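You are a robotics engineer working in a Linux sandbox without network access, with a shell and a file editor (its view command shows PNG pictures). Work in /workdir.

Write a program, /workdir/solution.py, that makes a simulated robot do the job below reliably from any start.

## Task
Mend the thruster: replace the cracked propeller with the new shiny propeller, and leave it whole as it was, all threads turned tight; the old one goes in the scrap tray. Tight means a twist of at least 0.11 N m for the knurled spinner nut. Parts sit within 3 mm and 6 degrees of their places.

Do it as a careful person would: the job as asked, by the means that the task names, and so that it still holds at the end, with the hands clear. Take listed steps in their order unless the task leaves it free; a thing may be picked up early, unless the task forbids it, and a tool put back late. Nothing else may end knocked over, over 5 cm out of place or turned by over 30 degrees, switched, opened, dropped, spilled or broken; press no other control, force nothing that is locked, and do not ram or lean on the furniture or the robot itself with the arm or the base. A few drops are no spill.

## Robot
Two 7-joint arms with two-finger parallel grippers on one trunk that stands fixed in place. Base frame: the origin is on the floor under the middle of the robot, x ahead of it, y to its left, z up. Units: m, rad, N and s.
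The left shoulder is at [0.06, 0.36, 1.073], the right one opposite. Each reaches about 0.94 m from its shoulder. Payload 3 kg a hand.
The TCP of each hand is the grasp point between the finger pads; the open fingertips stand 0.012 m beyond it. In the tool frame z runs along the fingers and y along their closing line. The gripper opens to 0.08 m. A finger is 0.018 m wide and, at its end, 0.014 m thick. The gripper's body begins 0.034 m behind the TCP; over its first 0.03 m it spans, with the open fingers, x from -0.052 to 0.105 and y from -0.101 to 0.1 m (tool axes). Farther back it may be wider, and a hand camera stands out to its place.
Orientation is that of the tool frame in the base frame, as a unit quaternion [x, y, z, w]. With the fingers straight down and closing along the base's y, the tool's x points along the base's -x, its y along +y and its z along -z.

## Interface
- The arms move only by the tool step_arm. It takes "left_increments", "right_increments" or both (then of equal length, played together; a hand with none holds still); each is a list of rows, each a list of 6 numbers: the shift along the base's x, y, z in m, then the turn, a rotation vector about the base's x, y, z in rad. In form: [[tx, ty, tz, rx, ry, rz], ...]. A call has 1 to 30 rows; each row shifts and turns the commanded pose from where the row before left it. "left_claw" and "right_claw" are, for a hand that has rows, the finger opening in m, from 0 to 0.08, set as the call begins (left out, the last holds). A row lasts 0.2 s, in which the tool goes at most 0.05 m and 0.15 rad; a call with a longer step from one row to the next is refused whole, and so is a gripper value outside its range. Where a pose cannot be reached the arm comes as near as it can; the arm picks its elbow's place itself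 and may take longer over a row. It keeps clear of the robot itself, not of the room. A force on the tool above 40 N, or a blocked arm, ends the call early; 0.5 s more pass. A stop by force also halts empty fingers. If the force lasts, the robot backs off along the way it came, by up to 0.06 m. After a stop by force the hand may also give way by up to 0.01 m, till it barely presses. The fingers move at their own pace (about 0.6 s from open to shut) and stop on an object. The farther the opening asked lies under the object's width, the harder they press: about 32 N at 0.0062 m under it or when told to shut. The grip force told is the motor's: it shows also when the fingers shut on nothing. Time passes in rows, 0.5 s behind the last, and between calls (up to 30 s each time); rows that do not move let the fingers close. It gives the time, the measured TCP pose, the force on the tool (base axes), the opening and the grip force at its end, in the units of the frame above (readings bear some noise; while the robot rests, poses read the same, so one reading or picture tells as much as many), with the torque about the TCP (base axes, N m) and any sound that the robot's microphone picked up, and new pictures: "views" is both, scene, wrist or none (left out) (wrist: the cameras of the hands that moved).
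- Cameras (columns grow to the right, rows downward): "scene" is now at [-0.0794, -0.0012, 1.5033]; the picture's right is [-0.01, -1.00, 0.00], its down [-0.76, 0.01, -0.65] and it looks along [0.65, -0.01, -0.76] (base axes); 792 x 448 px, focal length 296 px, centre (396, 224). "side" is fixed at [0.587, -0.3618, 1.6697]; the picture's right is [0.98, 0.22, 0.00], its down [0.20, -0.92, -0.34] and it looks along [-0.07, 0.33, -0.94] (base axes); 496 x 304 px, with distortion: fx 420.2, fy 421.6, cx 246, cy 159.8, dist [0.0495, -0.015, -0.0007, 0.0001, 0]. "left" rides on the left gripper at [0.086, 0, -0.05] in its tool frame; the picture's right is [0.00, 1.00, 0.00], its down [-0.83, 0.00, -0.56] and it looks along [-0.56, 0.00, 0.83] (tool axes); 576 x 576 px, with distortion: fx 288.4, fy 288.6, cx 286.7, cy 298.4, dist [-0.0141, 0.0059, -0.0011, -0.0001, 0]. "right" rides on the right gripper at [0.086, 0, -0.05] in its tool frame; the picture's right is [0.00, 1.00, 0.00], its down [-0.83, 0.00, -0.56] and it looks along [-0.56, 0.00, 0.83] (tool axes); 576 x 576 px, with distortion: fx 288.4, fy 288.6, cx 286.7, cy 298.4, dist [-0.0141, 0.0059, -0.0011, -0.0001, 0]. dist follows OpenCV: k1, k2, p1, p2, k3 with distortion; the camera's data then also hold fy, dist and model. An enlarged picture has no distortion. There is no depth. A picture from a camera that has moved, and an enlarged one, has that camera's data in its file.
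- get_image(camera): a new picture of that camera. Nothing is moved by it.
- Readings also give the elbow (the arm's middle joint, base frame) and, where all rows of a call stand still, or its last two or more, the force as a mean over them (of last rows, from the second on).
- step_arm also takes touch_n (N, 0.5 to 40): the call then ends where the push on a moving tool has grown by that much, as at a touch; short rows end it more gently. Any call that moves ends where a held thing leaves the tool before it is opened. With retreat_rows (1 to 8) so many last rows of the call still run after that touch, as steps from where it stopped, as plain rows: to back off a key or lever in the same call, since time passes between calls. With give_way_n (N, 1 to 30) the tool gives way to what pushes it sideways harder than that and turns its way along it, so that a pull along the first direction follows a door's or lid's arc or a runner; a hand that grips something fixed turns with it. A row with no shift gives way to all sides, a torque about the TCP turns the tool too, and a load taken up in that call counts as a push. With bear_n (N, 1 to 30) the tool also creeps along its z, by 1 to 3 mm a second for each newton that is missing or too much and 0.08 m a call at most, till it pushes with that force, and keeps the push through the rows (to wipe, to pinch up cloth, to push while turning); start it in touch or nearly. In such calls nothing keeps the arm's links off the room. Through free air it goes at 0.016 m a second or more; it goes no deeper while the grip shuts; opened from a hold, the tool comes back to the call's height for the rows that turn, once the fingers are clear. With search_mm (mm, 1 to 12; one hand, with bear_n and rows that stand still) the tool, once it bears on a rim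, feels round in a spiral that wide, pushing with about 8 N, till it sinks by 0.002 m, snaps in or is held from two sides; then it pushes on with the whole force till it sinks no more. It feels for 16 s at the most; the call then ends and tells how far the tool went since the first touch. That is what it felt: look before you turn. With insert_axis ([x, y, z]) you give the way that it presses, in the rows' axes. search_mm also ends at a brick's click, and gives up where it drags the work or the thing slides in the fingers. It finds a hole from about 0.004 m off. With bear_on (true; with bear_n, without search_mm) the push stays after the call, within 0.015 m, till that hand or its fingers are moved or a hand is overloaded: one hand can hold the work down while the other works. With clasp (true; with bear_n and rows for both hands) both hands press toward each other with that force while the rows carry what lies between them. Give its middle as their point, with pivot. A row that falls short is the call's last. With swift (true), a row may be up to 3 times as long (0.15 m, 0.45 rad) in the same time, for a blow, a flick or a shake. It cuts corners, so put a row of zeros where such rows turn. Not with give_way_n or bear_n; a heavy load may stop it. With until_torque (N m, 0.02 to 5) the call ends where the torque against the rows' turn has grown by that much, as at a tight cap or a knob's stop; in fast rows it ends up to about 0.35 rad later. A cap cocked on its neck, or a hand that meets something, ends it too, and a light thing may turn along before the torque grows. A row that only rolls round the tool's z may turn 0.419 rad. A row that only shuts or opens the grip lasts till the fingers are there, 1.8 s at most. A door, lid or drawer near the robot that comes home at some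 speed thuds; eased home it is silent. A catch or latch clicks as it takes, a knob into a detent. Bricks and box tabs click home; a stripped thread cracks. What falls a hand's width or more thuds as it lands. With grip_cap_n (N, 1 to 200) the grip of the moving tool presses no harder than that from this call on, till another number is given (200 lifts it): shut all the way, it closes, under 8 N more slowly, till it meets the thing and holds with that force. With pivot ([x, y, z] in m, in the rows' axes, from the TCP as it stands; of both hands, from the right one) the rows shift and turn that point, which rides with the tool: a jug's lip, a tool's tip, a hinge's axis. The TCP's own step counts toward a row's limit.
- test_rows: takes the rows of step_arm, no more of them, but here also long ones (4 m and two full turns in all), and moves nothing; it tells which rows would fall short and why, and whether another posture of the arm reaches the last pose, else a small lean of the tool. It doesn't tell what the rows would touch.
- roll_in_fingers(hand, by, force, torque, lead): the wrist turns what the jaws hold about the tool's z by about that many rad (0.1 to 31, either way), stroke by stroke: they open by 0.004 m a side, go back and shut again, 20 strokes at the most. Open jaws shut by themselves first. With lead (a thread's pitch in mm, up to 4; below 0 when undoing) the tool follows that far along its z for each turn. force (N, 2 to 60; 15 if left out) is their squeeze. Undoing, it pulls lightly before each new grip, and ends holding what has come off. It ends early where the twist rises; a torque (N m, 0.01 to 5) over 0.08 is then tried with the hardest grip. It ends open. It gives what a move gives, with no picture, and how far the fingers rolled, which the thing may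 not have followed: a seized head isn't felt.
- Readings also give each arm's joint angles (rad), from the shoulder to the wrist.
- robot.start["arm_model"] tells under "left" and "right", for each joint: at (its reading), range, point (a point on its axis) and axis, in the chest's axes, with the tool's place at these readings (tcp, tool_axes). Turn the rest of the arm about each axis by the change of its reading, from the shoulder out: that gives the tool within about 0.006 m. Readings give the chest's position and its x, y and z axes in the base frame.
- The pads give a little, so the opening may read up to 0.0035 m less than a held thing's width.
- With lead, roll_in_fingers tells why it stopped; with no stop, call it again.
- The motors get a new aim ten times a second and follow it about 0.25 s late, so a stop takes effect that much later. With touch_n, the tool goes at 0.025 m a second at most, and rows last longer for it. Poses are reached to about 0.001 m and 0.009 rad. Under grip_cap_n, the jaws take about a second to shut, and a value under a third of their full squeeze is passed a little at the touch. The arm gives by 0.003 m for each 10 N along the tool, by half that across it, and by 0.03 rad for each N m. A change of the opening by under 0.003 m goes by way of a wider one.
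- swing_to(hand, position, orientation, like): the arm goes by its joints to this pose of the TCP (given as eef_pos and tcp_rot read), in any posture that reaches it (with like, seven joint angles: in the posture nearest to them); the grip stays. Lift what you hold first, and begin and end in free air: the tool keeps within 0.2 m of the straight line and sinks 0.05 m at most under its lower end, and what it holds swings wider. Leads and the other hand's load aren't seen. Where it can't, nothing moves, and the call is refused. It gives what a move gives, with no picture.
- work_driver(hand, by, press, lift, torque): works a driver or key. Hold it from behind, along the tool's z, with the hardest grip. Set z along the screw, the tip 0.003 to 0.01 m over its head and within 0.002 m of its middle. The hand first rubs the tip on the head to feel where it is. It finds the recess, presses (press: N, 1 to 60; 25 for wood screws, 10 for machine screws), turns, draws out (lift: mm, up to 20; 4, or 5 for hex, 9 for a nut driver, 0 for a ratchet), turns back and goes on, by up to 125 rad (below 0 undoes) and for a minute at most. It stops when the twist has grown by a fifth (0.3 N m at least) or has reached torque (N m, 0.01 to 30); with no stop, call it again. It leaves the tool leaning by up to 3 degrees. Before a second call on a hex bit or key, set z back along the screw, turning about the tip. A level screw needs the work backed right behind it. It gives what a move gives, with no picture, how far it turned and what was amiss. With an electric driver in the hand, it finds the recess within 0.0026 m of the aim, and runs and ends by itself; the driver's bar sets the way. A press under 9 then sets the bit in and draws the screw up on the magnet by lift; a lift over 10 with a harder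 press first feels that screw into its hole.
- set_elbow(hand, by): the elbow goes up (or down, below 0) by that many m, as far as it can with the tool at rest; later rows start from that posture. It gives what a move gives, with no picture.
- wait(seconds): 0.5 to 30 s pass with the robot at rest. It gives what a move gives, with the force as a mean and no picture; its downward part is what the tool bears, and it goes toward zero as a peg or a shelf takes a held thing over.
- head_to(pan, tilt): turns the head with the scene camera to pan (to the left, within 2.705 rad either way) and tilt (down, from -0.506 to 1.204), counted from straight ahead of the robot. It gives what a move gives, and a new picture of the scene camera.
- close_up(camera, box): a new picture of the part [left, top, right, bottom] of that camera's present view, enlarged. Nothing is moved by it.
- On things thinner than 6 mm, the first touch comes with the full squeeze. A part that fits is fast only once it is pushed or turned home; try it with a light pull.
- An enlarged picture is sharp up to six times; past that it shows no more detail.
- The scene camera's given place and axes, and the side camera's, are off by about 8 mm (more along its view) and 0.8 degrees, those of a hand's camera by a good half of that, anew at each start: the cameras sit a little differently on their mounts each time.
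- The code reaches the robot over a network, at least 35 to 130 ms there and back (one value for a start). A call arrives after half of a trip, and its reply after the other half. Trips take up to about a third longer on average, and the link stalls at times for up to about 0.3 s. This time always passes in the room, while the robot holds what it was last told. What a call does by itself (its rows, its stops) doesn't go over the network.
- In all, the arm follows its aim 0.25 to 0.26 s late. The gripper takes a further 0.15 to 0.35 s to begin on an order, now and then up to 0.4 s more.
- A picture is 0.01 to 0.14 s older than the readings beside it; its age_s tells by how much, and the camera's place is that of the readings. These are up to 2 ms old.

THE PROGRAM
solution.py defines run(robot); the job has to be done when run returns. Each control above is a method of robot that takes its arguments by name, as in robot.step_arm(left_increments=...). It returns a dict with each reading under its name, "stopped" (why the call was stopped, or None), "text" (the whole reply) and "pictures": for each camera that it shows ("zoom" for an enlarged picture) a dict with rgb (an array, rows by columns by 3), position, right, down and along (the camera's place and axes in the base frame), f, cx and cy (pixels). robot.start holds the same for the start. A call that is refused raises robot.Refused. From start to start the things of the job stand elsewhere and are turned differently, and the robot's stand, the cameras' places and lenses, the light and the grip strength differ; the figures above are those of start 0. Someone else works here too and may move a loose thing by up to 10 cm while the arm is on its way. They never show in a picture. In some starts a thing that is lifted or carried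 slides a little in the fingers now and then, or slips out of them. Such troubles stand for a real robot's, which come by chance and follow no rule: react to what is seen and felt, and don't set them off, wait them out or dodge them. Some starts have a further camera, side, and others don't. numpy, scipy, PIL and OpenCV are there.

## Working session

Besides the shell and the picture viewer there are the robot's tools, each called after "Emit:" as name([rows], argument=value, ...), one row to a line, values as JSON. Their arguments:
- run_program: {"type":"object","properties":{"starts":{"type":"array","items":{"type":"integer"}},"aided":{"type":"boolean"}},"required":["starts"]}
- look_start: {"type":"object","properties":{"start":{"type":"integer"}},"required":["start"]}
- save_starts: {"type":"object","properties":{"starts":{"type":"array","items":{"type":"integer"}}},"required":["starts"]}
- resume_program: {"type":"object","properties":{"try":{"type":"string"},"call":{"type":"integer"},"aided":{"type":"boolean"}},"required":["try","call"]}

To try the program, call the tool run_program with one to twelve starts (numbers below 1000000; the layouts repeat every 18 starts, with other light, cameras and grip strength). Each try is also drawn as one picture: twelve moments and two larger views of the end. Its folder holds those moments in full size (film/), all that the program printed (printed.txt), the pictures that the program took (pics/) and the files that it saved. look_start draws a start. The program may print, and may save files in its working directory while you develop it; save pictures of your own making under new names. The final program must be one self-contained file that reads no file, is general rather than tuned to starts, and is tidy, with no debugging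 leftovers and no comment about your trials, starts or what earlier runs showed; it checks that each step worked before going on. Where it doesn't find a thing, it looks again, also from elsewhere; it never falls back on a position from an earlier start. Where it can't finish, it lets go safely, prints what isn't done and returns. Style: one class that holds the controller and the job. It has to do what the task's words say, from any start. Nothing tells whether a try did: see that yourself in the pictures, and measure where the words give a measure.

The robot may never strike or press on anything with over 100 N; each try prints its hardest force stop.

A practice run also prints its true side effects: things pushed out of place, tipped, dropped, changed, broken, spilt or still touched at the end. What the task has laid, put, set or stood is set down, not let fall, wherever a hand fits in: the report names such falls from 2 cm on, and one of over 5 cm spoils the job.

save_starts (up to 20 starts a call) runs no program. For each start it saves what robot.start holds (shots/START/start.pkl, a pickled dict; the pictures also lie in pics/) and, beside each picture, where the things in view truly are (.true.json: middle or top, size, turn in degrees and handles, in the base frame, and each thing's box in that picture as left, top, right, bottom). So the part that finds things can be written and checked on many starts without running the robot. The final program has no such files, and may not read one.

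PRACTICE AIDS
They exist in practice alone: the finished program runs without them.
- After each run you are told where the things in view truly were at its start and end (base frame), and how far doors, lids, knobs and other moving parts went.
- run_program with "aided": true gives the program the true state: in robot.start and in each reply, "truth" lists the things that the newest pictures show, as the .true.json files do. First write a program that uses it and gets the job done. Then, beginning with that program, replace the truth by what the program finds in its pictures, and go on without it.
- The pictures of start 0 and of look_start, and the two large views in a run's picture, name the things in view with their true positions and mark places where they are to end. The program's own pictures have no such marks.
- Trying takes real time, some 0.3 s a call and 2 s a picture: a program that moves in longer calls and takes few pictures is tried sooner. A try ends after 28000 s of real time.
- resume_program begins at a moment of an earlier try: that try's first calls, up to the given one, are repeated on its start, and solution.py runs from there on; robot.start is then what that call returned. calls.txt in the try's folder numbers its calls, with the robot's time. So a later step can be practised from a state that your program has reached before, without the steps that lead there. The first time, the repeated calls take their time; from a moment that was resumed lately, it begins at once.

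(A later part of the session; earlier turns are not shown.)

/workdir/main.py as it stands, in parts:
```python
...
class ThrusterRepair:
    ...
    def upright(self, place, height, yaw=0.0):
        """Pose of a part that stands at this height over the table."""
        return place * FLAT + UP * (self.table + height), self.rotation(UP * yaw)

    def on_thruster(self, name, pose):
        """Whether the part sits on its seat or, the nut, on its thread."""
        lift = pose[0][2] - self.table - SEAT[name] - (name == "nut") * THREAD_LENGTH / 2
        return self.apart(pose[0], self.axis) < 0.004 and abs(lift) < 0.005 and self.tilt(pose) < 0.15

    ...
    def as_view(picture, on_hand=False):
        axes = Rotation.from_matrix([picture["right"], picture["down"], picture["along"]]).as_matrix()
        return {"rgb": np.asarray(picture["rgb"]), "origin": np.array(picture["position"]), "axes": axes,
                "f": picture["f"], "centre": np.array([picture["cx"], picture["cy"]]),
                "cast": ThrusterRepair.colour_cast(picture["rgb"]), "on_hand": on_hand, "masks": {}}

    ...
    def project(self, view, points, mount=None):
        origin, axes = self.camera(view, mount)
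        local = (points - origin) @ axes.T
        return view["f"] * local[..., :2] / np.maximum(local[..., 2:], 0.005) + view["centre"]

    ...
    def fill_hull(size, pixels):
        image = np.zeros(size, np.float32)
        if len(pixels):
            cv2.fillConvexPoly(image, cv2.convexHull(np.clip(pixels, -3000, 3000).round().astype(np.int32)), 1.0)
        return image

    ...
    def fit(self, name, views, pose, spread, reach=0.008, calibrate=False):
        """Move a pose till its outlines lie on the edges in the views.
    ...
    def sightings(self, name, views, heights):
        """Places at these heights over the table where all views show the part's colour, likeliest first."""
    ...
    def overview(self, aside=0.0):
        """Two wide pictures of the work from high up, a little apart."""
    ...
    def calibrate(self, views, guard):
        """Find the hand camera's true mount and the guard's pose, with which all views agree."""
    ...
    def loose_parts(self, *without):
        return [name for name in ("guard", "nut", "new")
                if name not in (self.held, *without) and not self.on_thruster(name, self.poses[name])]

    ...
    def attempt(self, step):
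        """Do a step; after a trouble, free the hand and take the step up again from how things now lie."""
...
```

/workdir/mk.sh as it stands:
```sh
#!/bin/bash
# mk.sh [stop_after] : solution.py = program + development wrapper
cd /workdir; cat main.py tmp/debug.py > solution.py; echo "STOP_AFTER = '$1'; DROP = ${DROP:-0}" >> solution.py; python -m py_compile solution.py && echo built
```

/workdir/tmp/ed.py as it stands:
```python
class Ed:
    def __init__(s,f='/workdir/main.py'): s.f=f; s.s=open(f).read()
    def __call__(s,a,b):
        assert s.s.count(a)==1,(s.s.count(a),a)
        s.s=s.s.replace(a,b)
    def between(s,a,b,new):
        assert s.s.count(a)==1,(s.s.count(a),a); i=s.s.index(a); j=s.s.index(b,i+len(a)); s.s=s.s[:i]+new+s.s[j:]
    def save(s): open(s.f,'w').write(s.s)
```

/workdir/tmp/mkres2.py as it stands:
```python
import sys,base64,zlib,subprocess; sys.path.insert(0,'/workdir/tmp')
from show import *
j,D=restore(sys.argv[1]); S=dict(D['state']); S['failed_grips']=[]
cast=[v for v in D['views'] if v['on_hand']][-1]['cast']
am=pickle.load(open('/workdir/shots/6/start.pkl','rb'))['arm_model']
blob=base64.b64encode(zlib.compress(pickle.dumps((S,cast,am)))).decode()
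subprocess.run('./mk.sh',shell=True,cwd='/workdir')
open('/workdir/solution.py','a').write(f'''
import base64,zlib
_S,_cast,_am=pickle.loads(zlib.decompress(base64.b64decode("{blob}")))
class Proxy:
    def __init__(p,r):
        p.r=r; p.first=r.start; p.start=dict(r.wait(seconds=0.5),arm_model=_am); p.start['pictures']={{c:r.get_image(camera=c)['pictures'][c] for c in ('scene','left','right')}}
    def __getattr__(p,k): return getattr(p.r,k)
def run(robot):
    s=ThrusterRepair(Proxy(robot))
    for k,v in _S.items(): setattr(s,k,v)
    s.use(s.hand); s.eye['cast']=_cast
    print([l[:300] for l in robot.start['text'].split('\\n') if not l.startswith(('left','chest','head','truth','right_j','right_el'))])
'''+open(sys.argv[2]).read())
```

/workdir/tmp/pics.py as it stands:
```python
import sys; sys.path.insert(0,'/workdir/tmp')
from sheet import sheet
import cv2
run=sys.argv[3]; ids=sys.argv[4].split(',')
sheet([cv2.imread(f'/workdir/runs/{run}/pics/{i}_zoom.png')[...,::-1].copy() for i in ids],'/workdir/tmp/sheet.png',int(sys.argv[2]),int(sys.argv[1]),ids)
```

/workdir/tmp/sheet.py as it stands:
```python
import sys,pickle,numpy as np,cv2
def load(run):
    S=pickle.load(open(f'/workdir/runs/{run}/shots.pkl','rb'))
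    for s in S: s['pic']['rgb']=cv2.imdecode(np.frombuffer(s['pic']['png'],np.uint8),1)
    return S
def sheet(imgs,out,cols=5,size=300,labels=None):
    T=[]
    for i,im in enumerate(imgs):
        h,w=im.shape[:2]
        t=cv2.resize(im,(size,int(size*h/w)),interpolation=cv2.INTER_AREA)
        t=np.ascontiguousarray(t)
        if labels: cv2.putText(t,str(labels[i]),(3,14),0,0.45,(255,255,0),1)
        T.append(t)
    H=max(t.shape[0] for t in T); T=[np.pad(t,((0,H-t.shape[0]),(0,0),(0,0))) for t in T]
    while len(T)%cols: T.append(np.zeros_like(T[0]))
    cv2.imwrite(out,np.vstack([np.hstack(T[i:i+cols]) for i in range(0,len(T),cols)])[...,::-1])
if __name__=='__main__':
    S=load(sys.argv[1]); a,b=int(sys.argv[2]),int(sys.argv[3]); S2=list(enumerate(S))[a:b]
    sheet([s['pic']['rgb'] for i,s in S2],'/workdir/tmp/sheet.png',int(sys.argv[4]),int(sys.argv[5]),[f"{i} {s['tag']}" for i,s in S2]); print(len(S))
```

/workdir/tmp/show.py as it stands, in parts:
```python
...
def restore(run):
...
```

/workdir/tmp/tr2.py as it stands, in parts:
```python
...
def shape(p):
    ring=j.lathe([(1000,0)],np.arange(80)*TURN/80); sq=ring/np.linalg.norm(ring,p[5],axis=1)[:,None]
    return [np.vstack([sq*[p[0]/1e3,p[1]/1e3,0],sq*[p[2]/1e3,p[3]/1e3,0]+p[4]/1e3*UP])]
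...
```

Emit:
run_program(starts=[2024,2025,2026,2027,2028,2029,2030,2031,2032,2033,2034,2035])

```text
start 2024: the program ran to its end; ended at 470 s after 347 calls; force stops 0; side effects: none; picture: runs/045_start2024/film.png
truly, at the start (base frame, m): shiny propeller middle [0.742, -0.184, 0.753], turned 114.0 degrees; knurled spinner nut middle [0.601, -0.035, 0.825], turned -45.0 degrees; duct guard middle [0.601, -0.035, 0.823], turned -45.0 degrees; cracked propeller middle [0.605, -0.039, 0.801], turned -45.0 degrees; scrap tray top [0.464, 0.023, 0.744], turned -51.0 degrees; scrap tray middle [0.464, 0.023, 0.752], turned -51.0 degrees; thruster leaflet middle [0.726, 0.078, 0.873], turned -46.0 degrees
truly, at the end (base frame, m): shiny propeller middle [0.602, -0.03, 0.801], turned 75.0 degrees; knurled spinner nut middle [0.601, -0.035, 0.825], turned 150.0 degrees; duct guard middle [0.601, -0.035, 0.823], turned -46.0 degrees; cracked propeller middle [0.468, 0.019, 0.757], turned -50.0 degrees; scrap tray top [0.464, 0.023, 0.744], turned -51.0 degrees; scrap tray middle [0.464, 0.023, 0.752], turned -51.0 degrees; thruster leaflet middle [0.726, 0.078, 0.873], turned -46.0 degrees
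The thruster is mended.

start 2025: the program ran to its end; ended at 1178 s after 880 calls; force stops 0; side effects: none; picture: runs/045_start2025/film.png
truly, at the start (base frame, m): shiny propeller middle [0.705, 0.436, 0.753], turned -95.0 degrees; knurled spinner nut middle [0.55, 0.45, 0.825], turned 0.0 degrees; duct guard middle [0.55, 0.45, 0.823], turned 0.0 degrees; cracked propeller middle [0.556, 0.45, 0.801], turned 0.0 degrees; scrap tray top [0.395, 0.379, 0.744], turned 17.0 degrees; thruster leaflet middle [0.523, 0.621, 0.873], turned 2.0 degrees; scrap tray middle [0.395, 0.379, 0.752], turned 17.0 degrees
truly, at the end (base frame, m): shiny propeller middle [0.705, 0.436, 0.753], turned -95.0 degrees; knurled spinner nut middle [0.755, 0.37, 0.751], turned -98.0 degrees; duct guard middle [0.636, 0.335, 0.782], turned 1.0 degrees; cracked propeller middle [0.569, 0.352, 0.753], turned -17.0 degrees; scrap tray top [0.389, 0.378, 0.744], turned 17.0 degrees; thruster leaflet middle [0.523, 0.621, 0.873], turned 2.0 degrees; scrap tray middle [0.389, 0.378, 0.752], turned 17.0 degrees
Trouble: the cracked propeller slipped out of the fingers
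Trouble: the cracked propeller slipped out of the fingers
Trouble: the cracked propeller is nowhere to be seen
Trouble: the cracked propeller is nowhere to be seen
Trouble: the cracked propeller is nowhere to be seen
Trouble: the cracked propeller is nowhere to be seen
Trouble: the cracked propeller is nowhere to be seen
Trouble: the cracked propeller is nowhere to be seen
Not done: put the cracked propeller in the scrap tray; fit the new propeller; screw the nut on tight; snap the guard back on; leave the cracked propeller in the tray

start 2026: the program ran to its end; ended at 473 s after 348 calls; force stops 0; side effects: none; picture: runs/045_start2026/film.png
truly, at the start (base frame, m): shiny propeller middle [0.79, -0.147, 0.753], turned 0.0 degrees; knurled spinner nut middle [0.636, 0.0, 0.825], turned -45.0 degrees; duct guard middle [0.636, 0.0, 0.823], turned -45.0 degrees; cracked propeller middle [0.641, -0.004, 0.801], turned -45.0 degrees; scrap tray top [0.487, 0.065, 0.744], turned -55.0 degrees; thruster leaflet middle [0.768, 0.114, 0.873], turned -45.0 degrees; scrap tray middle [0.487, 0.065, 0.752], turned -55.0 degrees
truly, at the end (base frame, m): shiny propeller middle [0.638, 0.006, 0.801], turned 75.0 degrees; knurled spinner nut middle [0.636, 0.0, 0.825], turned -53.0 degrees; duct guard middle [0.636, 0.0, 0.823], turned -44.0 degrees; cracked propeller middle [0.491, 0.06, 0.757], turned -48.0 degrees; scrap tray top [0.487, 0.065, 0.744], turned -55.0 degrees; scrap tray middle [0.487, 0.065, 0.752], turned -55.0 degrees; thruster leaflet middle [0.768, 0.114, 0.873], turned -45.0 degrees
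The thruster is mended.

start 2027: the program ran to its end; ended at 471 s after 356 calls; force stops 0; side effects: none; picture: runs/045_start2027/film.png
truly, at the start (base frame, m): shiny propeller middle [0.557, -0.105, 0.753], turned 168.0 degrees; knurled spinner nut middle [0.636, 0.0, 0.825], turned -45.0 degrees; duct guard middle [0.636, 0.0, 0.823], turned -45.0 degrees; cracked propeller middle [0.641, -0.004, 0.801], turned -45.0 degrees; scrap tray top [0.477, 0.02, 0.744], turned -38.0 degrees; thruster leaflet middle [0.761, 0.121, 0.873], turned -45.0 degrees; scrap tray middle [0.477, 0.02, 0.752], turned -38.0 degrees
truly, at the end (base frame, m): shiny propeller middle [0.631, -0.001, 0.801], turned -165.0 degrees; knurled spinner nut middle [0.636, 0.0, 0.825], turned -150.0 degrees; duct guard middle [0.636, 0.0, 0.823], turned -45.0 degrees; cracked propeller middle [0.482, 0.018, 0.757], turned -45.0 degrees; scrap tray top [0.477, 0.02, 0.744], turned -38.0 degrees; scrap tray middle [0.477, 0.02, 0.752], turned -38.0 degrees; thruster leaflet middle [0.761, 0.121, 0.873], turned -45.0 degrees
The thruster is mended.

start 2028: the program ran to its end; ended at 512 s after 372 calls; force stops 0; side effects: none; picture: runs/045_start2028/film.png
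truly, at the start (base frame, m): shiny propeller middle [0.631, -0.134, 0.753], turned -126.0 degrees; knurled spinner nut middle [0.636, 0.0, 0.825], turned -45.0 degrees; duct guard middle [0.636, 0.0, 0.823], turned -45.0 degrees; cracked propeller middle [0.641, -0.004, 0.801], turned -45.0 degrees; scrap tray top [0.465, 0.065, 0.744], turned -30.0 degrees; thruster leaflet middle [0.776, 0.099, 0.873], turned -47.0 degrees; scrap tray middle [0.465, 0.065, 0.752], turned -30.0 degrees
truly, at the end (base frame, m): shiny propeller middle [0.64, -0.004, 0.801], turned -45.0 degrees; knurled spinner nut middle [0.636, 0.0, 0.825], turned -98.0 degrees; duct guard middle [0.636, 0.0, 0.823], turned -46.0 degrees; cracked propeller middle [0.469, 0.061, 0.757], turned -47.0 degrees; scrap tray top [0.466, 0.065, 0.744], turned -30.0 degrees; scrap tray middle [0.466, 0.065, 0.752], turned -30.0 degrees; thruster leaflet middle [0.776, 0.099, 0.873], turned -47.0 degrees
The thruster is mended.

start 2029: the program ran to its end; ended at 482 s after 365 calls; force stops 0; side effects: none; picture: runs/045_start2029/film.png
truly, at the start (base frame, m): shiny propeller middle [0.586, -0.097, 0.753], turned 176.0 degrees; knurled spinner nut middle [0.636, 0.0, 0.825], turned -45.0 degrees; duct guard middle [0.636, 0.0, 0.823], turned -45.0 degrees; cracked propeller middle [0.641, -0.004, 0.801], turned -45.0 degrees; scrap tray top [0.493, 0.048, 0.744], turned -50.0 degrees; thruster leaflet middle [0.753, 0.126, 0.873], turned -45.0 degrees; scrap tray middle [0.493, 0.048, 0.752], turned -50.0 degrees
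truly, at the end (base frame, m): shiny propeller middle [0.631, -0.001, 0.801], turned -165.0 degrees; knurled spinner nut middle [0.636, 0.0, 0.825], turned -162.0 degrees; duct guard middle [0.636, 0.0, 0.823], turned -46.0 degrees; cracked propeller middle [0.497, 0.044, 0.757], turned -45.0 degrees; scrap tray top [0.494, 0.048, 0.744], turned -50.0 degrees; scrap tray middle [0.494, 0.048, 0.752], turned -50.0 degrees; thruster leaflet middle [0.753, 0.126, 0.873], turned -45.0 degrees
The thruster is mended.

start 2030: the program ran to its end; ended at 493 s after 364 calls; force stops 0; side effects: none; picture: runs/045_start2030/film.png
truly, at the start (base frame, m): shiny propeller middle [0.702, -0.117, 0.753], turned -85.0 degrees; knurled spinner nut middle [0.672, 0.035, 0.825], turned -45.0 degrees; duct guard middle [0.672, 0.035, 0.823], turned -45.0 degrees; cracked propeller middle [0.676, 0.031, 0.801], turned -45.0 degrees; scrap tray top [0.523, 0.083, 0.744], turned -12.0 degrees; thruster leaflet middle [0.779, 0.168, 0.873], turned -42.0 degrees; scrap tray middle [0.523, 0.083, 0.752], turned -12.0 degrees
truly, at the end (base frame, m): shiny propeller middle [0.676, 0.031, 0.801], turned -45.0 degrees; knurled spinner nut middle [0.672, 0.035, 0.825], turned -178.0 degrees; duct guard middle [0.672, 0.035, 0.823], turned -45.0 degrees; cracked propeller middle [0.527, 0.079, 0.757], turned -35.0 degrees; scrap tray top [0.523, 0.083, 0.744], turned -12.0 degrees; scrap tray middle [0.523, 0.083, 0.752], turned -12.0 degrees; thruster leaflet middle [0.779, 0.168, 0.873], turned -42.0 degrees
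The thruster is mended.

start 2031: the program ran to its end; ended at 508 s after 373 calls; force stops 0; side effects: none; picture: runs/045_start2031/film.png
truly, at the start (base frame, m): shiny propeller middle [0.541, -0.085, 0.753], turned -123.0 degrees; knurled spinner nut middle [0.636, 0.0, 0.825], turned -45.0 degrees; duct guard middle [0.636, 0.0, 0.823], turned -45.0 degrees; cracked propeller middle [0.641, -0.004, 0.801], turned -45.0 degrees; scrap tray top [0.453, 0.034, 0.744], turned -33.0 degrees; thruster leaflet middle [0.78, 0.115, 0.873], turned -45.0 degrees; scrap tray middle [0.453, 0.034, 0.752], turned -33.0 degrees
truly, at the end (base frame, m): shiny propeller middle [0.631, -0.002, 0.801], turned -165.0 degrees; knurled spinner nut middle [0.636, 0.0, 0.825], turned -159.0 degrees; duct guard middle [0.636, 0.0, 0.823], turned -46.0 degrees; cracked propeller middle [0.458, 0.03, 0.757], turned -45.0 degrees; scrap tray top [0.453, 0.034, 0.744], turned -33.0 degrees; scrap tray middle [0.453, 0.034, 0.752], turned -33.0 degrees; thruster leaflet middle [0.78, 0.115, 0.873], turned -45.0 degrees
The thruster is mended.

start 2032: the program ran to its end; ended at 488 s after 352 calls; force stops 0; side effects: none; picture: runs/045_start2032/film.png
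truly, at the start (base frame, m): shiny propeller middle [0.756, -0.181, 0.753], turned -25.0 degrees; knurled spinner nut middle [0.707, 0.0, 0.825], turned -45.0 degrees; duct guard middle [0.707, 0.0, 0.823], turned -45.0 degrees; cracked propeller middle [0.711, -0.004, 0.801], turned -45.0 degrees; scrap tray top [0.529, 0.023, 0.744], turned -55.0 degrees; scrap tray middle [0.529, 0.023, 0.752], turned -55.0 degrees; thruster leaflet middle [0.81, 0.145, 0.873], turned -47.0 degrees
truly, at the end (base frame, m): shiny propeller middle [0.711, -0.004, 0.801], turned -46.0 degrees; knurled spinner nut middle [0.707, 0.0, 0.825], turned -148.0 degrees; duct guard middle [0.707, 0.0, 0.823], turned -46.0 degrees; cracked propeller middle [0.535, 0.02, 0.757], turned -45.0 degrees; scrap tray top [0.53, 0.024, 0.744], turned -55.0 degrees; scrap tray middle [0.53, 0.024, 0.752], turned -55.0 degrees; thruster leaflet middle [0.81, 0.145, 0.873], turned -47.0 degrees
The thruster is mended.

start 2033: the program ran to its end; ended at 488 s after 368 calls; force stops 0; side effects: none; picture: runs/045_start2033/film.png
truly, at the start (base frame, m): shiny propeller middle [0.583, -0.143, 0.753], turned 15.0 degrees; knurled spinner nut middle [0.636, 0.0, 0.825], turned -45.0 degrees; duct guard middle [0.636, 0.0, 0.823], turned -45.0 degrees; cracked propeller middle [0.641, -0.004, 0.801], turned -45.0 degrees; scrap tray top [0.478, 0.064, 0.744], turned -33.0 degrees; scrap tray middle [0.478, 0.064, 0.752], turned -33.0 degrees; thruster leaflet middle [0.79, 0.097, 0.873], turned -46.0 degrees
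truly, at the end (base frame, m): shiny propeller middle [0.641, -0.004, 0.801], turned -45.0 degrees; knurled spinner nut middle [0.636, 0.0, 0.825], turned -99.0 degrees; duct guard middle [0.636, 0.0, 0.823], turned -47.0 degrees; cracked propeller middle [0.483, 0.059, 0.757], turned -45.0 degrees; scrap tray top [0.478, 0.064, 0.744], turned -33.0 degrees; scrap tray middle [0.478, 0.064, 0.752], turned -33.0 degrees; thruster leaflet middle [0.79, 0.097, 0.873], turned -46.0 degrees
The thruster is mended.

start 2034: the program ran to its end; ended at 504 s after 362 calls; force stops 0; side effects: none; picture: runs/045_start2034/film.png
truly, at the start (base frame, m): shiny propeller middle [0.722, -0.217, 0.753], turned 78.0 degrees; knurled spinner nut middle [0.636, 0.0, 0.825], turned -45.0 degrees; duct guard middle [0.636, 0.0, 0.823], turned -45.0 degrees; cracked propeller middle [0.641, -0.004, 0.801], turned -45.0 degrees; scrap tray top [0.462, 0.014, 0.744], turned -35.0 degrees; thruster leaflet middle [0.747, 0.131, 0.873], turned -43.0 degrees
truly, at the end (base frame, m): shiny propeller middle [0.638, 0.005, 0.801], turned 76.0 degrees; knurled spinner nut middle [0.636, 0.0, 0.825], turned -147.0 degrees; duct guard middle [0.636, 0.0, 0.823], turned -44.0 degrees; cracked propeller middle [0.466, 0.01, 0.757], turned -45.0 degrees; scrap tray top [0.462, 0.014, 0.744], turned -35.0 degrees; scrap tray middle [0.462, 0.014, 0.752], turned -35.0 degrees; thruster leaflet middle [0.747, 0.131, 0.873], turned -43.0 degrees
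The thruster is mended.

start 2035: the program ran to its end; ended at 473 s after 356 calls; force stops 0; side effects: none; picture: runs/045_start2035/film.png
truly, at the start (base frame, m): shiny propeller middle [0.716, -0.241, 0.753], turned 150.0 degrees; knurled spinner nut middle [0.566, -0.071, 0.825], turned -45.0 degrees; duct guard middle [0.566, -0.071, 0.823], turned -45.0 degrees; cracked propeller middle [0.57, -0.075, 0.801], turned -45.0 degrees; scrap tray top [0.421, -0.027, 0.744], turned -16.0 degrees; thruster leaflet middle [0.679, 0.068, 0.873], turned -46.0 degrees; scrap tray middle [0.421, -0.027, 0.752], turned -16.0 degrees
truly, at the end (base frame, m): shiny propeller middle [0.56, -0.072, 0.801], turned -165.0 degrees; knurled spinner nut middle [0.566, -0.071, 0.825], turned -53.0 degrees; duct guard middle [0.566, -0.071, 0.823], turned -47.0 degrees; cracked propeller middle [0.425, -0.031, 0.757], turned -45.0 degrees; scrap tray top [0.421, -0.027, 0.744], turned -16.0 degrees; scrap tray middle [0.421, -0.027, 0.752], turned -16.0 degrees; thruster leaflet middle [0.679, 0.068, 0.873], turned -46.0 degrees
The thruster is mended.
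```

```bash
cd /workdir; ls runs/045_start2025/pics | grep zoom.png | sed 's/_zoom.png//' | sed -n '14,50p' | tr '\n' ' '; python tmp/pics.py 320 5 045_start2025 $(ls runs/045_start2025/pics | grep zoom.png | sed 's/_zoom.png//' | sed -n '20,44p' | paste -sd,)
```

```text
153 162 165 169 171 187 190 193 196 201 204 207 211 213 230 234 237 240 244 248 251 254 257 261 264 267 272 275 278 281 284 288 291 294 298 302 306 
```

View /workdir/tmp/sheet.png

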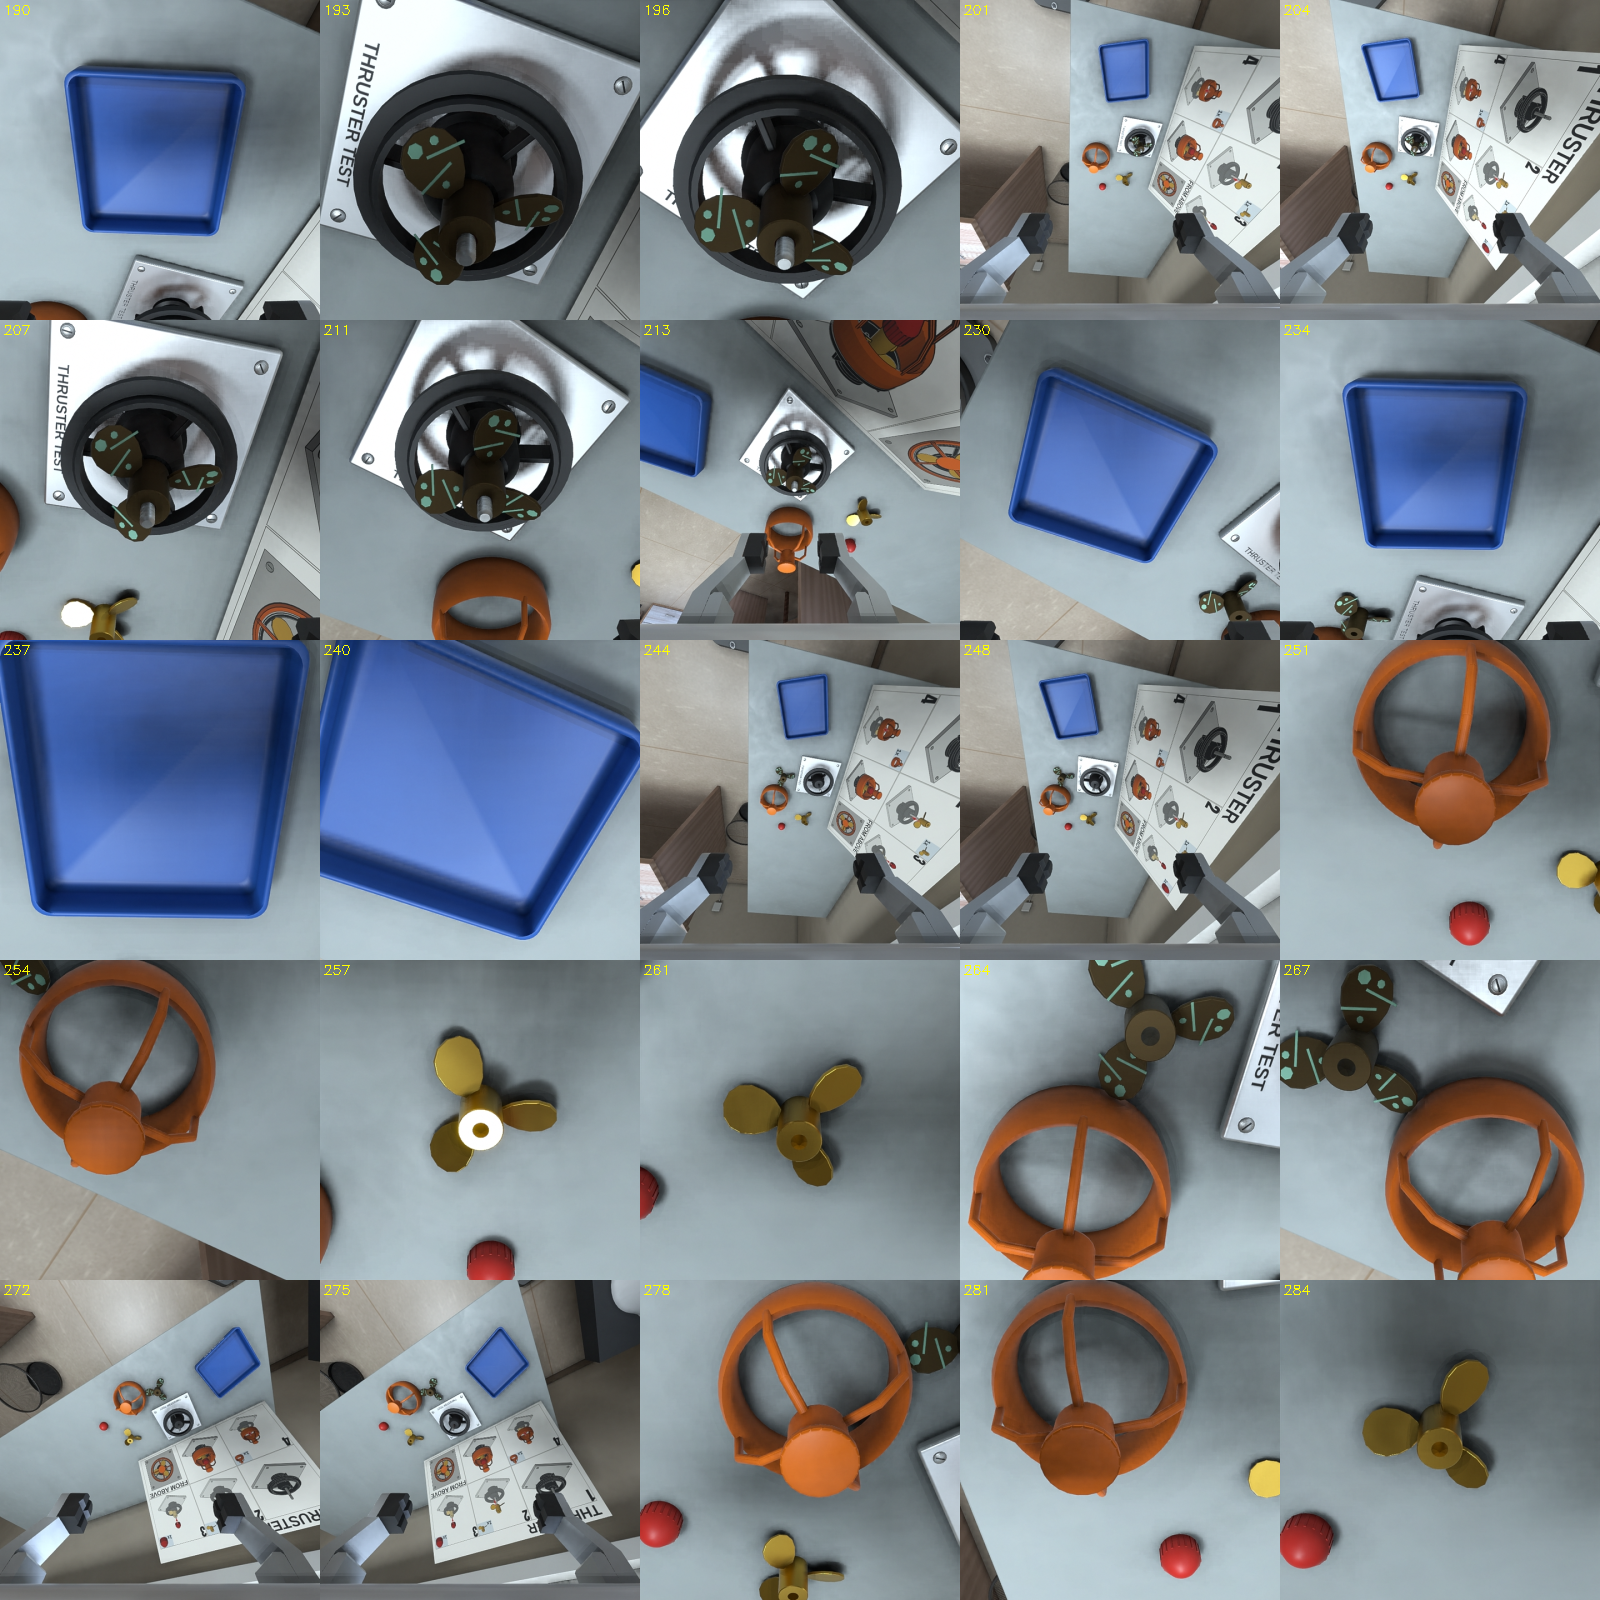

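```bash
cd /workdir; cat > tmp/e4.py <<'EOF'
import sys; sys.path.insert(0,'/workdir/tmp')
from ed import Ed
e=Ed()
e('''    def unlikely(self, name, place):''','''    def without_others(self, name, view):
        """The view with the other loose parts painted black, since their colours are partly alike."""
        rgb = view["rgb"].copy()
        for other in self.loose_parts(name):
            position, axes = self.poses[other]
            for piece in self.shapes[other]:
                covered = self.fill_hull(rgb.shape[:2], self.project(view, piece @ axes.T + position))
                rgb[cv2.dilate(covered, np.ones((5, 5))) > 0] = 0
        return dict(view, rgb=rgb, masks={})

    def unlikely(self, name, place):''')
e('''            places = self.sightings(name, self.overview(aside), np.arange(0.01, 0.1, 0.01))
''','''            views = [self.without_others(name, view) for view in self.overview(aside)]
            places = self.sightings(name, views, np.arange(0.01, 0.1, 0.01))
''')
e('''        return [name for name in ("guard", "nut", "new")
                if name not in (self.held, *without) and not self.on_thruster(name, self.poses[name])]''',
'''        return [name for name, pose in self.poses.items()
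                if name not in ("old", "tray", self.held, *without) and not self.on_thruster(name, pose)]''')
e.save()
EOF
python tmp/e4.py; cat runs/045_start2025/pics/244_zoom.json | head -c 600; echo; cat > tmp/an25.py <<'EOF'
import sys,json; sys.path.insert(0,'/workdir/tmp')
from show import *
np.set_printoptions(suppress=True,precision=3,linewidth=160)
j,D=restore('044_start99'); j.mount=np.zeros(6)
def view(i):
    p=f'/workdir/runs/045_start2025/pics/{i}_zoom'; c=json.load(open(p+'.json')); c['rgb']=cv2.imread(p+'.png')[...,::-1].copy()
    return j.as_view(c,True)
U=lambda x,y,a: j.upright(np.array([x,y,0]),0,np.radians(a))
j.poses.update(guard=U(.636,.335,1),nut=U(.755,.37,0),new=U(.7055,.442,-95),old=U(.39,.378,0))
ims=[]
for pair in ((244,248),(272,275)):
    V=[view(i) for i in pair]; W=[j.without_others('old',v) for v in V]; ims+=[w['rgb'] for w in W]
    for X in (V,W): print(np.array(sorted(j.sightings('old',X,np.arange(0.01,0.1,0.01)),key=lambda p:j.unlikely('old',p)))[:4].round(3).tolist())
sheet([i[60:420,100:460].copy() for i in ims],'/workdir/tmp/sheet.png',4,380,['']*4)
EOF
python tmp/an25.py
```

```text
{"position": [0.3688, 0.3571, 1.171], "right": [-0.1783, 0.984, 0.0056], "down": [0.8131, 0.144, 0.5641], "along": [0.5542, 0.1051, -0.8258], "f": 286.1, "cx": 286.5, "cy": 297.3, "age_s": 0.046}
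[[0.653, 0.327, 0.78], [0.705, 0.431, 0.75], [0.601, 0.339, 0.75]]
[[0.565, 0.347, 0.75]]
[[0.529, 0.515, 0.83], [0.657, 0.339, 0.78], [0.709, 0.435, 0.75], [0.605, 0.335, 0.75]]
[[0.569, 0.351, 0.75], [0.529, 0.515, 0.83]]
```

View /workdir/tmp/sheet.png

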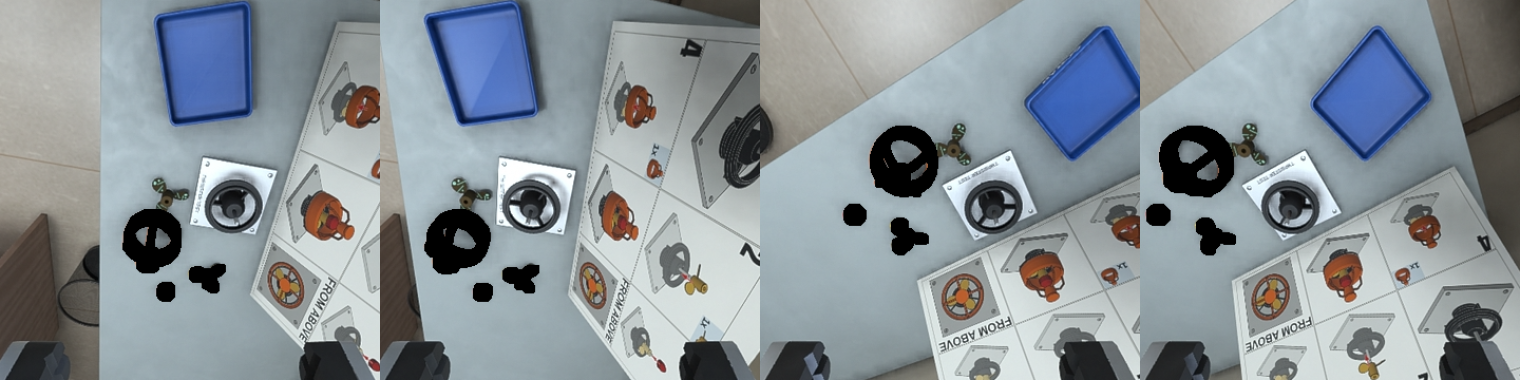

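```bash
cd /workdir; ls runs/045_start2025/pics | grep zoom.png | head -10 | tr '\n' ' '; grep -n close_up runs/045_start2025/calls.txt | sed -n '26,30p'; sed -n 192,203p runs/045_start2025/calls.txt | tr '\n' ';'; cat > tmp/mkres3.py <<'EOF'
import sys,json,os,pickle; sys.path.insert(0,'/workdir/tmp')
from show import *
j,D=restore('044_start99'); j.mount=np.zeros(6)
E=np.array([[0,1,0],[-0.83,0,-0.56],[-0.56,0,0.83]]); E=Rotation.from_matrix(E).as_matrix()
def view(i):
    p=f'/workdir/runs/045_start2025/pics/{i}_zoom'; c=json.load(open(p+'.json')); c['rgb']=cv2.imread(p+'.png')[...,::-1].copy()
    v=j.as_view(c,True); ax=v['axes'].T@E; v['tool']=(v['origin']-ax@[0.086,0,-0.05],ax,0.08); return v
ids=sorted(f[:3] for f in os.listdir('/workdir/runs/045_start2025/pics') if f.endswith('zoom.png'))[3:9]
V=[view(i) for i in ids]
for v in V: v['cast']=V[0]['cast']
g=j.calibrate(V,j.upright(j.axis,0.04)); s,g=j.fit('guard',V,j.upright(j.axis,0.04),(0.001,0,0,0.1),calibrate=True); print(s,g[0],j.mount)
U=lambda x,y,a: j.upright(np.array([x,y,0]),0,np.radians(a))
S=D['state']; S['mount']=j.mount; S['poses'].update(guard=U(.636,.335,1),nut=U(.755,.37,0),new=U(.7055,.442,-95),old=U(.39,.378,0),tray=U(.389,.378,17))
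for v in D['views']: v['cast']=V[0]['cast']; v.pop('rgb')
os.makedirs('/workdir/tmp/fake',exist_ok=True); pickle.dump(D,open('/workdir/tmp/fake/dump.pkl','wb'))
EOF
python tmp/mkres3.py; cat > tmp/body5.py <<'EOF'
    print(s.attempt(s.scrap_old_propeller))
EOF
python tmp/mkres2.py ../tmp/fake tmp/body5.py
```

```text
001_zoom.png 002_zoom.png 003_zoom.png 008_zoom.png 011_zoom.png 015_zoom.png 018_zoom.png 022_zoom.png 026_zoom.png 033_zoom.png 179:179 246.2 s close_up
181:181 250.3 s close_up
197:197 271.8 s close_up
200:200 275.3 s close_up
203:203 277.3 s close_up
192 267.6 s wait;193 268.3 s step_arm;194 269.3 s step_arm;195 270.7 s step_arm;196 271.7 s wait;197 271.8 s close_up;198 274.1 s step_arm;199 275.2 s wait;200 275.3 s close_up;201 276.2 s step_arm;202 277.3 s wait;203 277.3 s close_up;0.9132716202142742 [0.55036172 0.45103892 0.7803    ] [ 0.00397585  0.00180175 -0.00330514 -0.00092294 -0.00395923  0.00067762]
built
```

Emit:
resume_program(try="045_start2025", call=193, aided=true)

```text
start 2025: the program ran to its end; ended at 341 s after 66 calls; force stops 0; side effects: none; picture: runs/046_start2025/film.png
truly, at the start (base frame, m): shiny propeller middle [0.705, 0.436, 0.753], turned -95.0 degrees; knurled spinner nut middle [0.55, 0.45, 0.825], turned 0.0 degrees; duct guard middle [0.55, 0.45, 0.823], turned 0.0 degrees; cracked propeller middle [0.556, 0.45, 0.801], turned 0.0 degrees; scrap tray top [0.395, 0.379, 0.744], turned 17.0 degrees; thruster leaflet middle [0.523, 0.621, 0.873], turned 2.0 degrees; scrap tray middle [0.395, 0.379, 0.752], turned 17.0 degrees
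truly, at the end (base frame, m): shiny propeller middle [0.705, 0.436, 0.753], turned -95.0 degrees; knurled spinner nut middle [0.755, 0.37, 0.751], turned -98.0 degrees; duct guard middle [0.636, 0.335, 0.782], turned 1.0 degrees; cracked propeller middle [0.395, 0.377, 0.757], turned -18.0 degrees; scrap tray top [0.389, 0.378, 0.744], turned 17.0 degrees; scrap tray middle [0.389, 0.378, 0.752], turned 17.0 degrees; thruster leaflet middle [0.523, 0.621, 0.873], turned 2.0 degrees
['time: 268.3', 'right_eef_pos: [0.3299, -0.3064, 1.2525]', 'right_tcp_rot: [0.0, 1.0, 0.0, 0.0]', 'right_contact_force: [-0.3, 0.7, 0.6]', 'right_moment: [0.03, -0.02, 0.0]', 'right_gripper_width: 0.0801', 'right_grasp_force: 0.1', 'stopped in row 1 (left hand): the held thing left the tool; the commanded pose is now the measured one']
True
```

```bash
cd /workdir; ls runs | tail -1; grep -v -E "^ *[0-9.]+  m[0-9]" runs/$(ls runs | tail -1)/log.txt | cut -c1-140 | head -50
```

```text
046_start2025
 269.4 STEP scrap_old_propeller table 0.7403 axis [0.55022953 0.44997533 0.        ]
 276.4 UPR(0s) tray [0, 1] 1.00 [0.3892 0.3793 0.7413] tilt 0 yaw 17 err [0.2 1.3 1.3] dyaw 0 ttilt 0
 281.9 UPR(0s) old [2, 3] 0.00 [0.39   0.378  0.7403] tilt 0 yaw 0 err [-173.3   24.2    0.3] dyaw 17 ttilt 0
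 281.9 TIP(0s) old [2, 3] 0.00 [0.39   0.378  0.7403] tilt 0 yaw 0 err [-173.3   24.2    0.3] dyaw 17 ttilt 0
 297.9 UPR(0s) old [6, 7] 0.86 [0.5636 0.3547 0.7397] tilt 0 yaw 103 err [ 0.4  0.9 -0.3] dyaw -0 ttilt 0
 297.9 TIP(2s) old [6, 7] 0.86 [0.5636 0.3547 0.7397] tilt 0 yaw 103 err [ 0.4  0.9 -0.3] dyaw -0 ttilt 0
 297.9 APPROACH old tilt 0 yaw -60 lean 0 open 32 proper
 301.8 UPR(0s) guard [8] 0.91 [0.6357 0.3364 0.7403] tilt 0 yaw 1 err [-0.3  1.4  0.8] dyaw -0 ttilt 0
 301.8 UPR(0s) tray [8] 1.00 [0.3879 0.3794 0.7403] tilt 0 yaw 17 err [-1.1  1.4  0.3] dyaw 0 ttilt 0
 307.9 FIT old [9] 0.92 [0.5633 0.3544 0.7403] tilt 0 yaw -17 err [0.1 0.6 0.3] dyaw -0 ttilt 0
 311.6 FIT old [10] 0.94 [0.5637 0.3544 0.7403] tilt 0 yaw -17 err [0.4 0.6 0.3] dyaw 0 ttilt 0
 316.6 GRIP old [ 0.3 -0.  27.5] [-0.  0. -1.]
 320.7 FIT old [11] 0.89 [0.3902 0.379  0.8047] tilt 2 yaw -19 err [-0.2  0.5  0.6] dyaw -2 ttilt 0
 320.7 FIT old [11] 0.88 [0.3902 0.379  0.8047] tilt 2 yaw -19 err [-0.3  0.5  0.7] dyaw -2 ttilt 0
 320.7 GRIP old [ 0.3 -0.  27.5] [-0.  0. -1.]
 335.0 UPR(0s) tray [13, 14] 1.00 [0.3893 0.3794 0.7408] tilt 1 yaw 17 err [0.4 1.3 0.8] dyaw 0 ttilt 0
 340.5 UPR(0s) old [15, 16] 0.86 [0.3892 0.3795 0.7438] tilt 0 yaw -18 err [-0.   0.7 -0.2] dyaw -0 ttilt 0
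 340.5 TIP(2s) old [15, 16] 0.86 [0.3892 0.3795 0.7437] tilt 0 yaw 102 err [-0.   0.7 -0.3] dyaw -0 ttilt 0
```

```bash
cd /workdir && cp main.py solution.py && python -m py_compile solution.py && wc -l solution.py && grep -nE "open\(|pickle|truth|import " solution.py
```

```text
1311 solution.py
7:import cv2
8:import numpy as np
9:from scipy.ndimage import binary_fill_holes, distance_transform_edt, map_coordinates
10:from scipy.spatial.transform import Rotation
```

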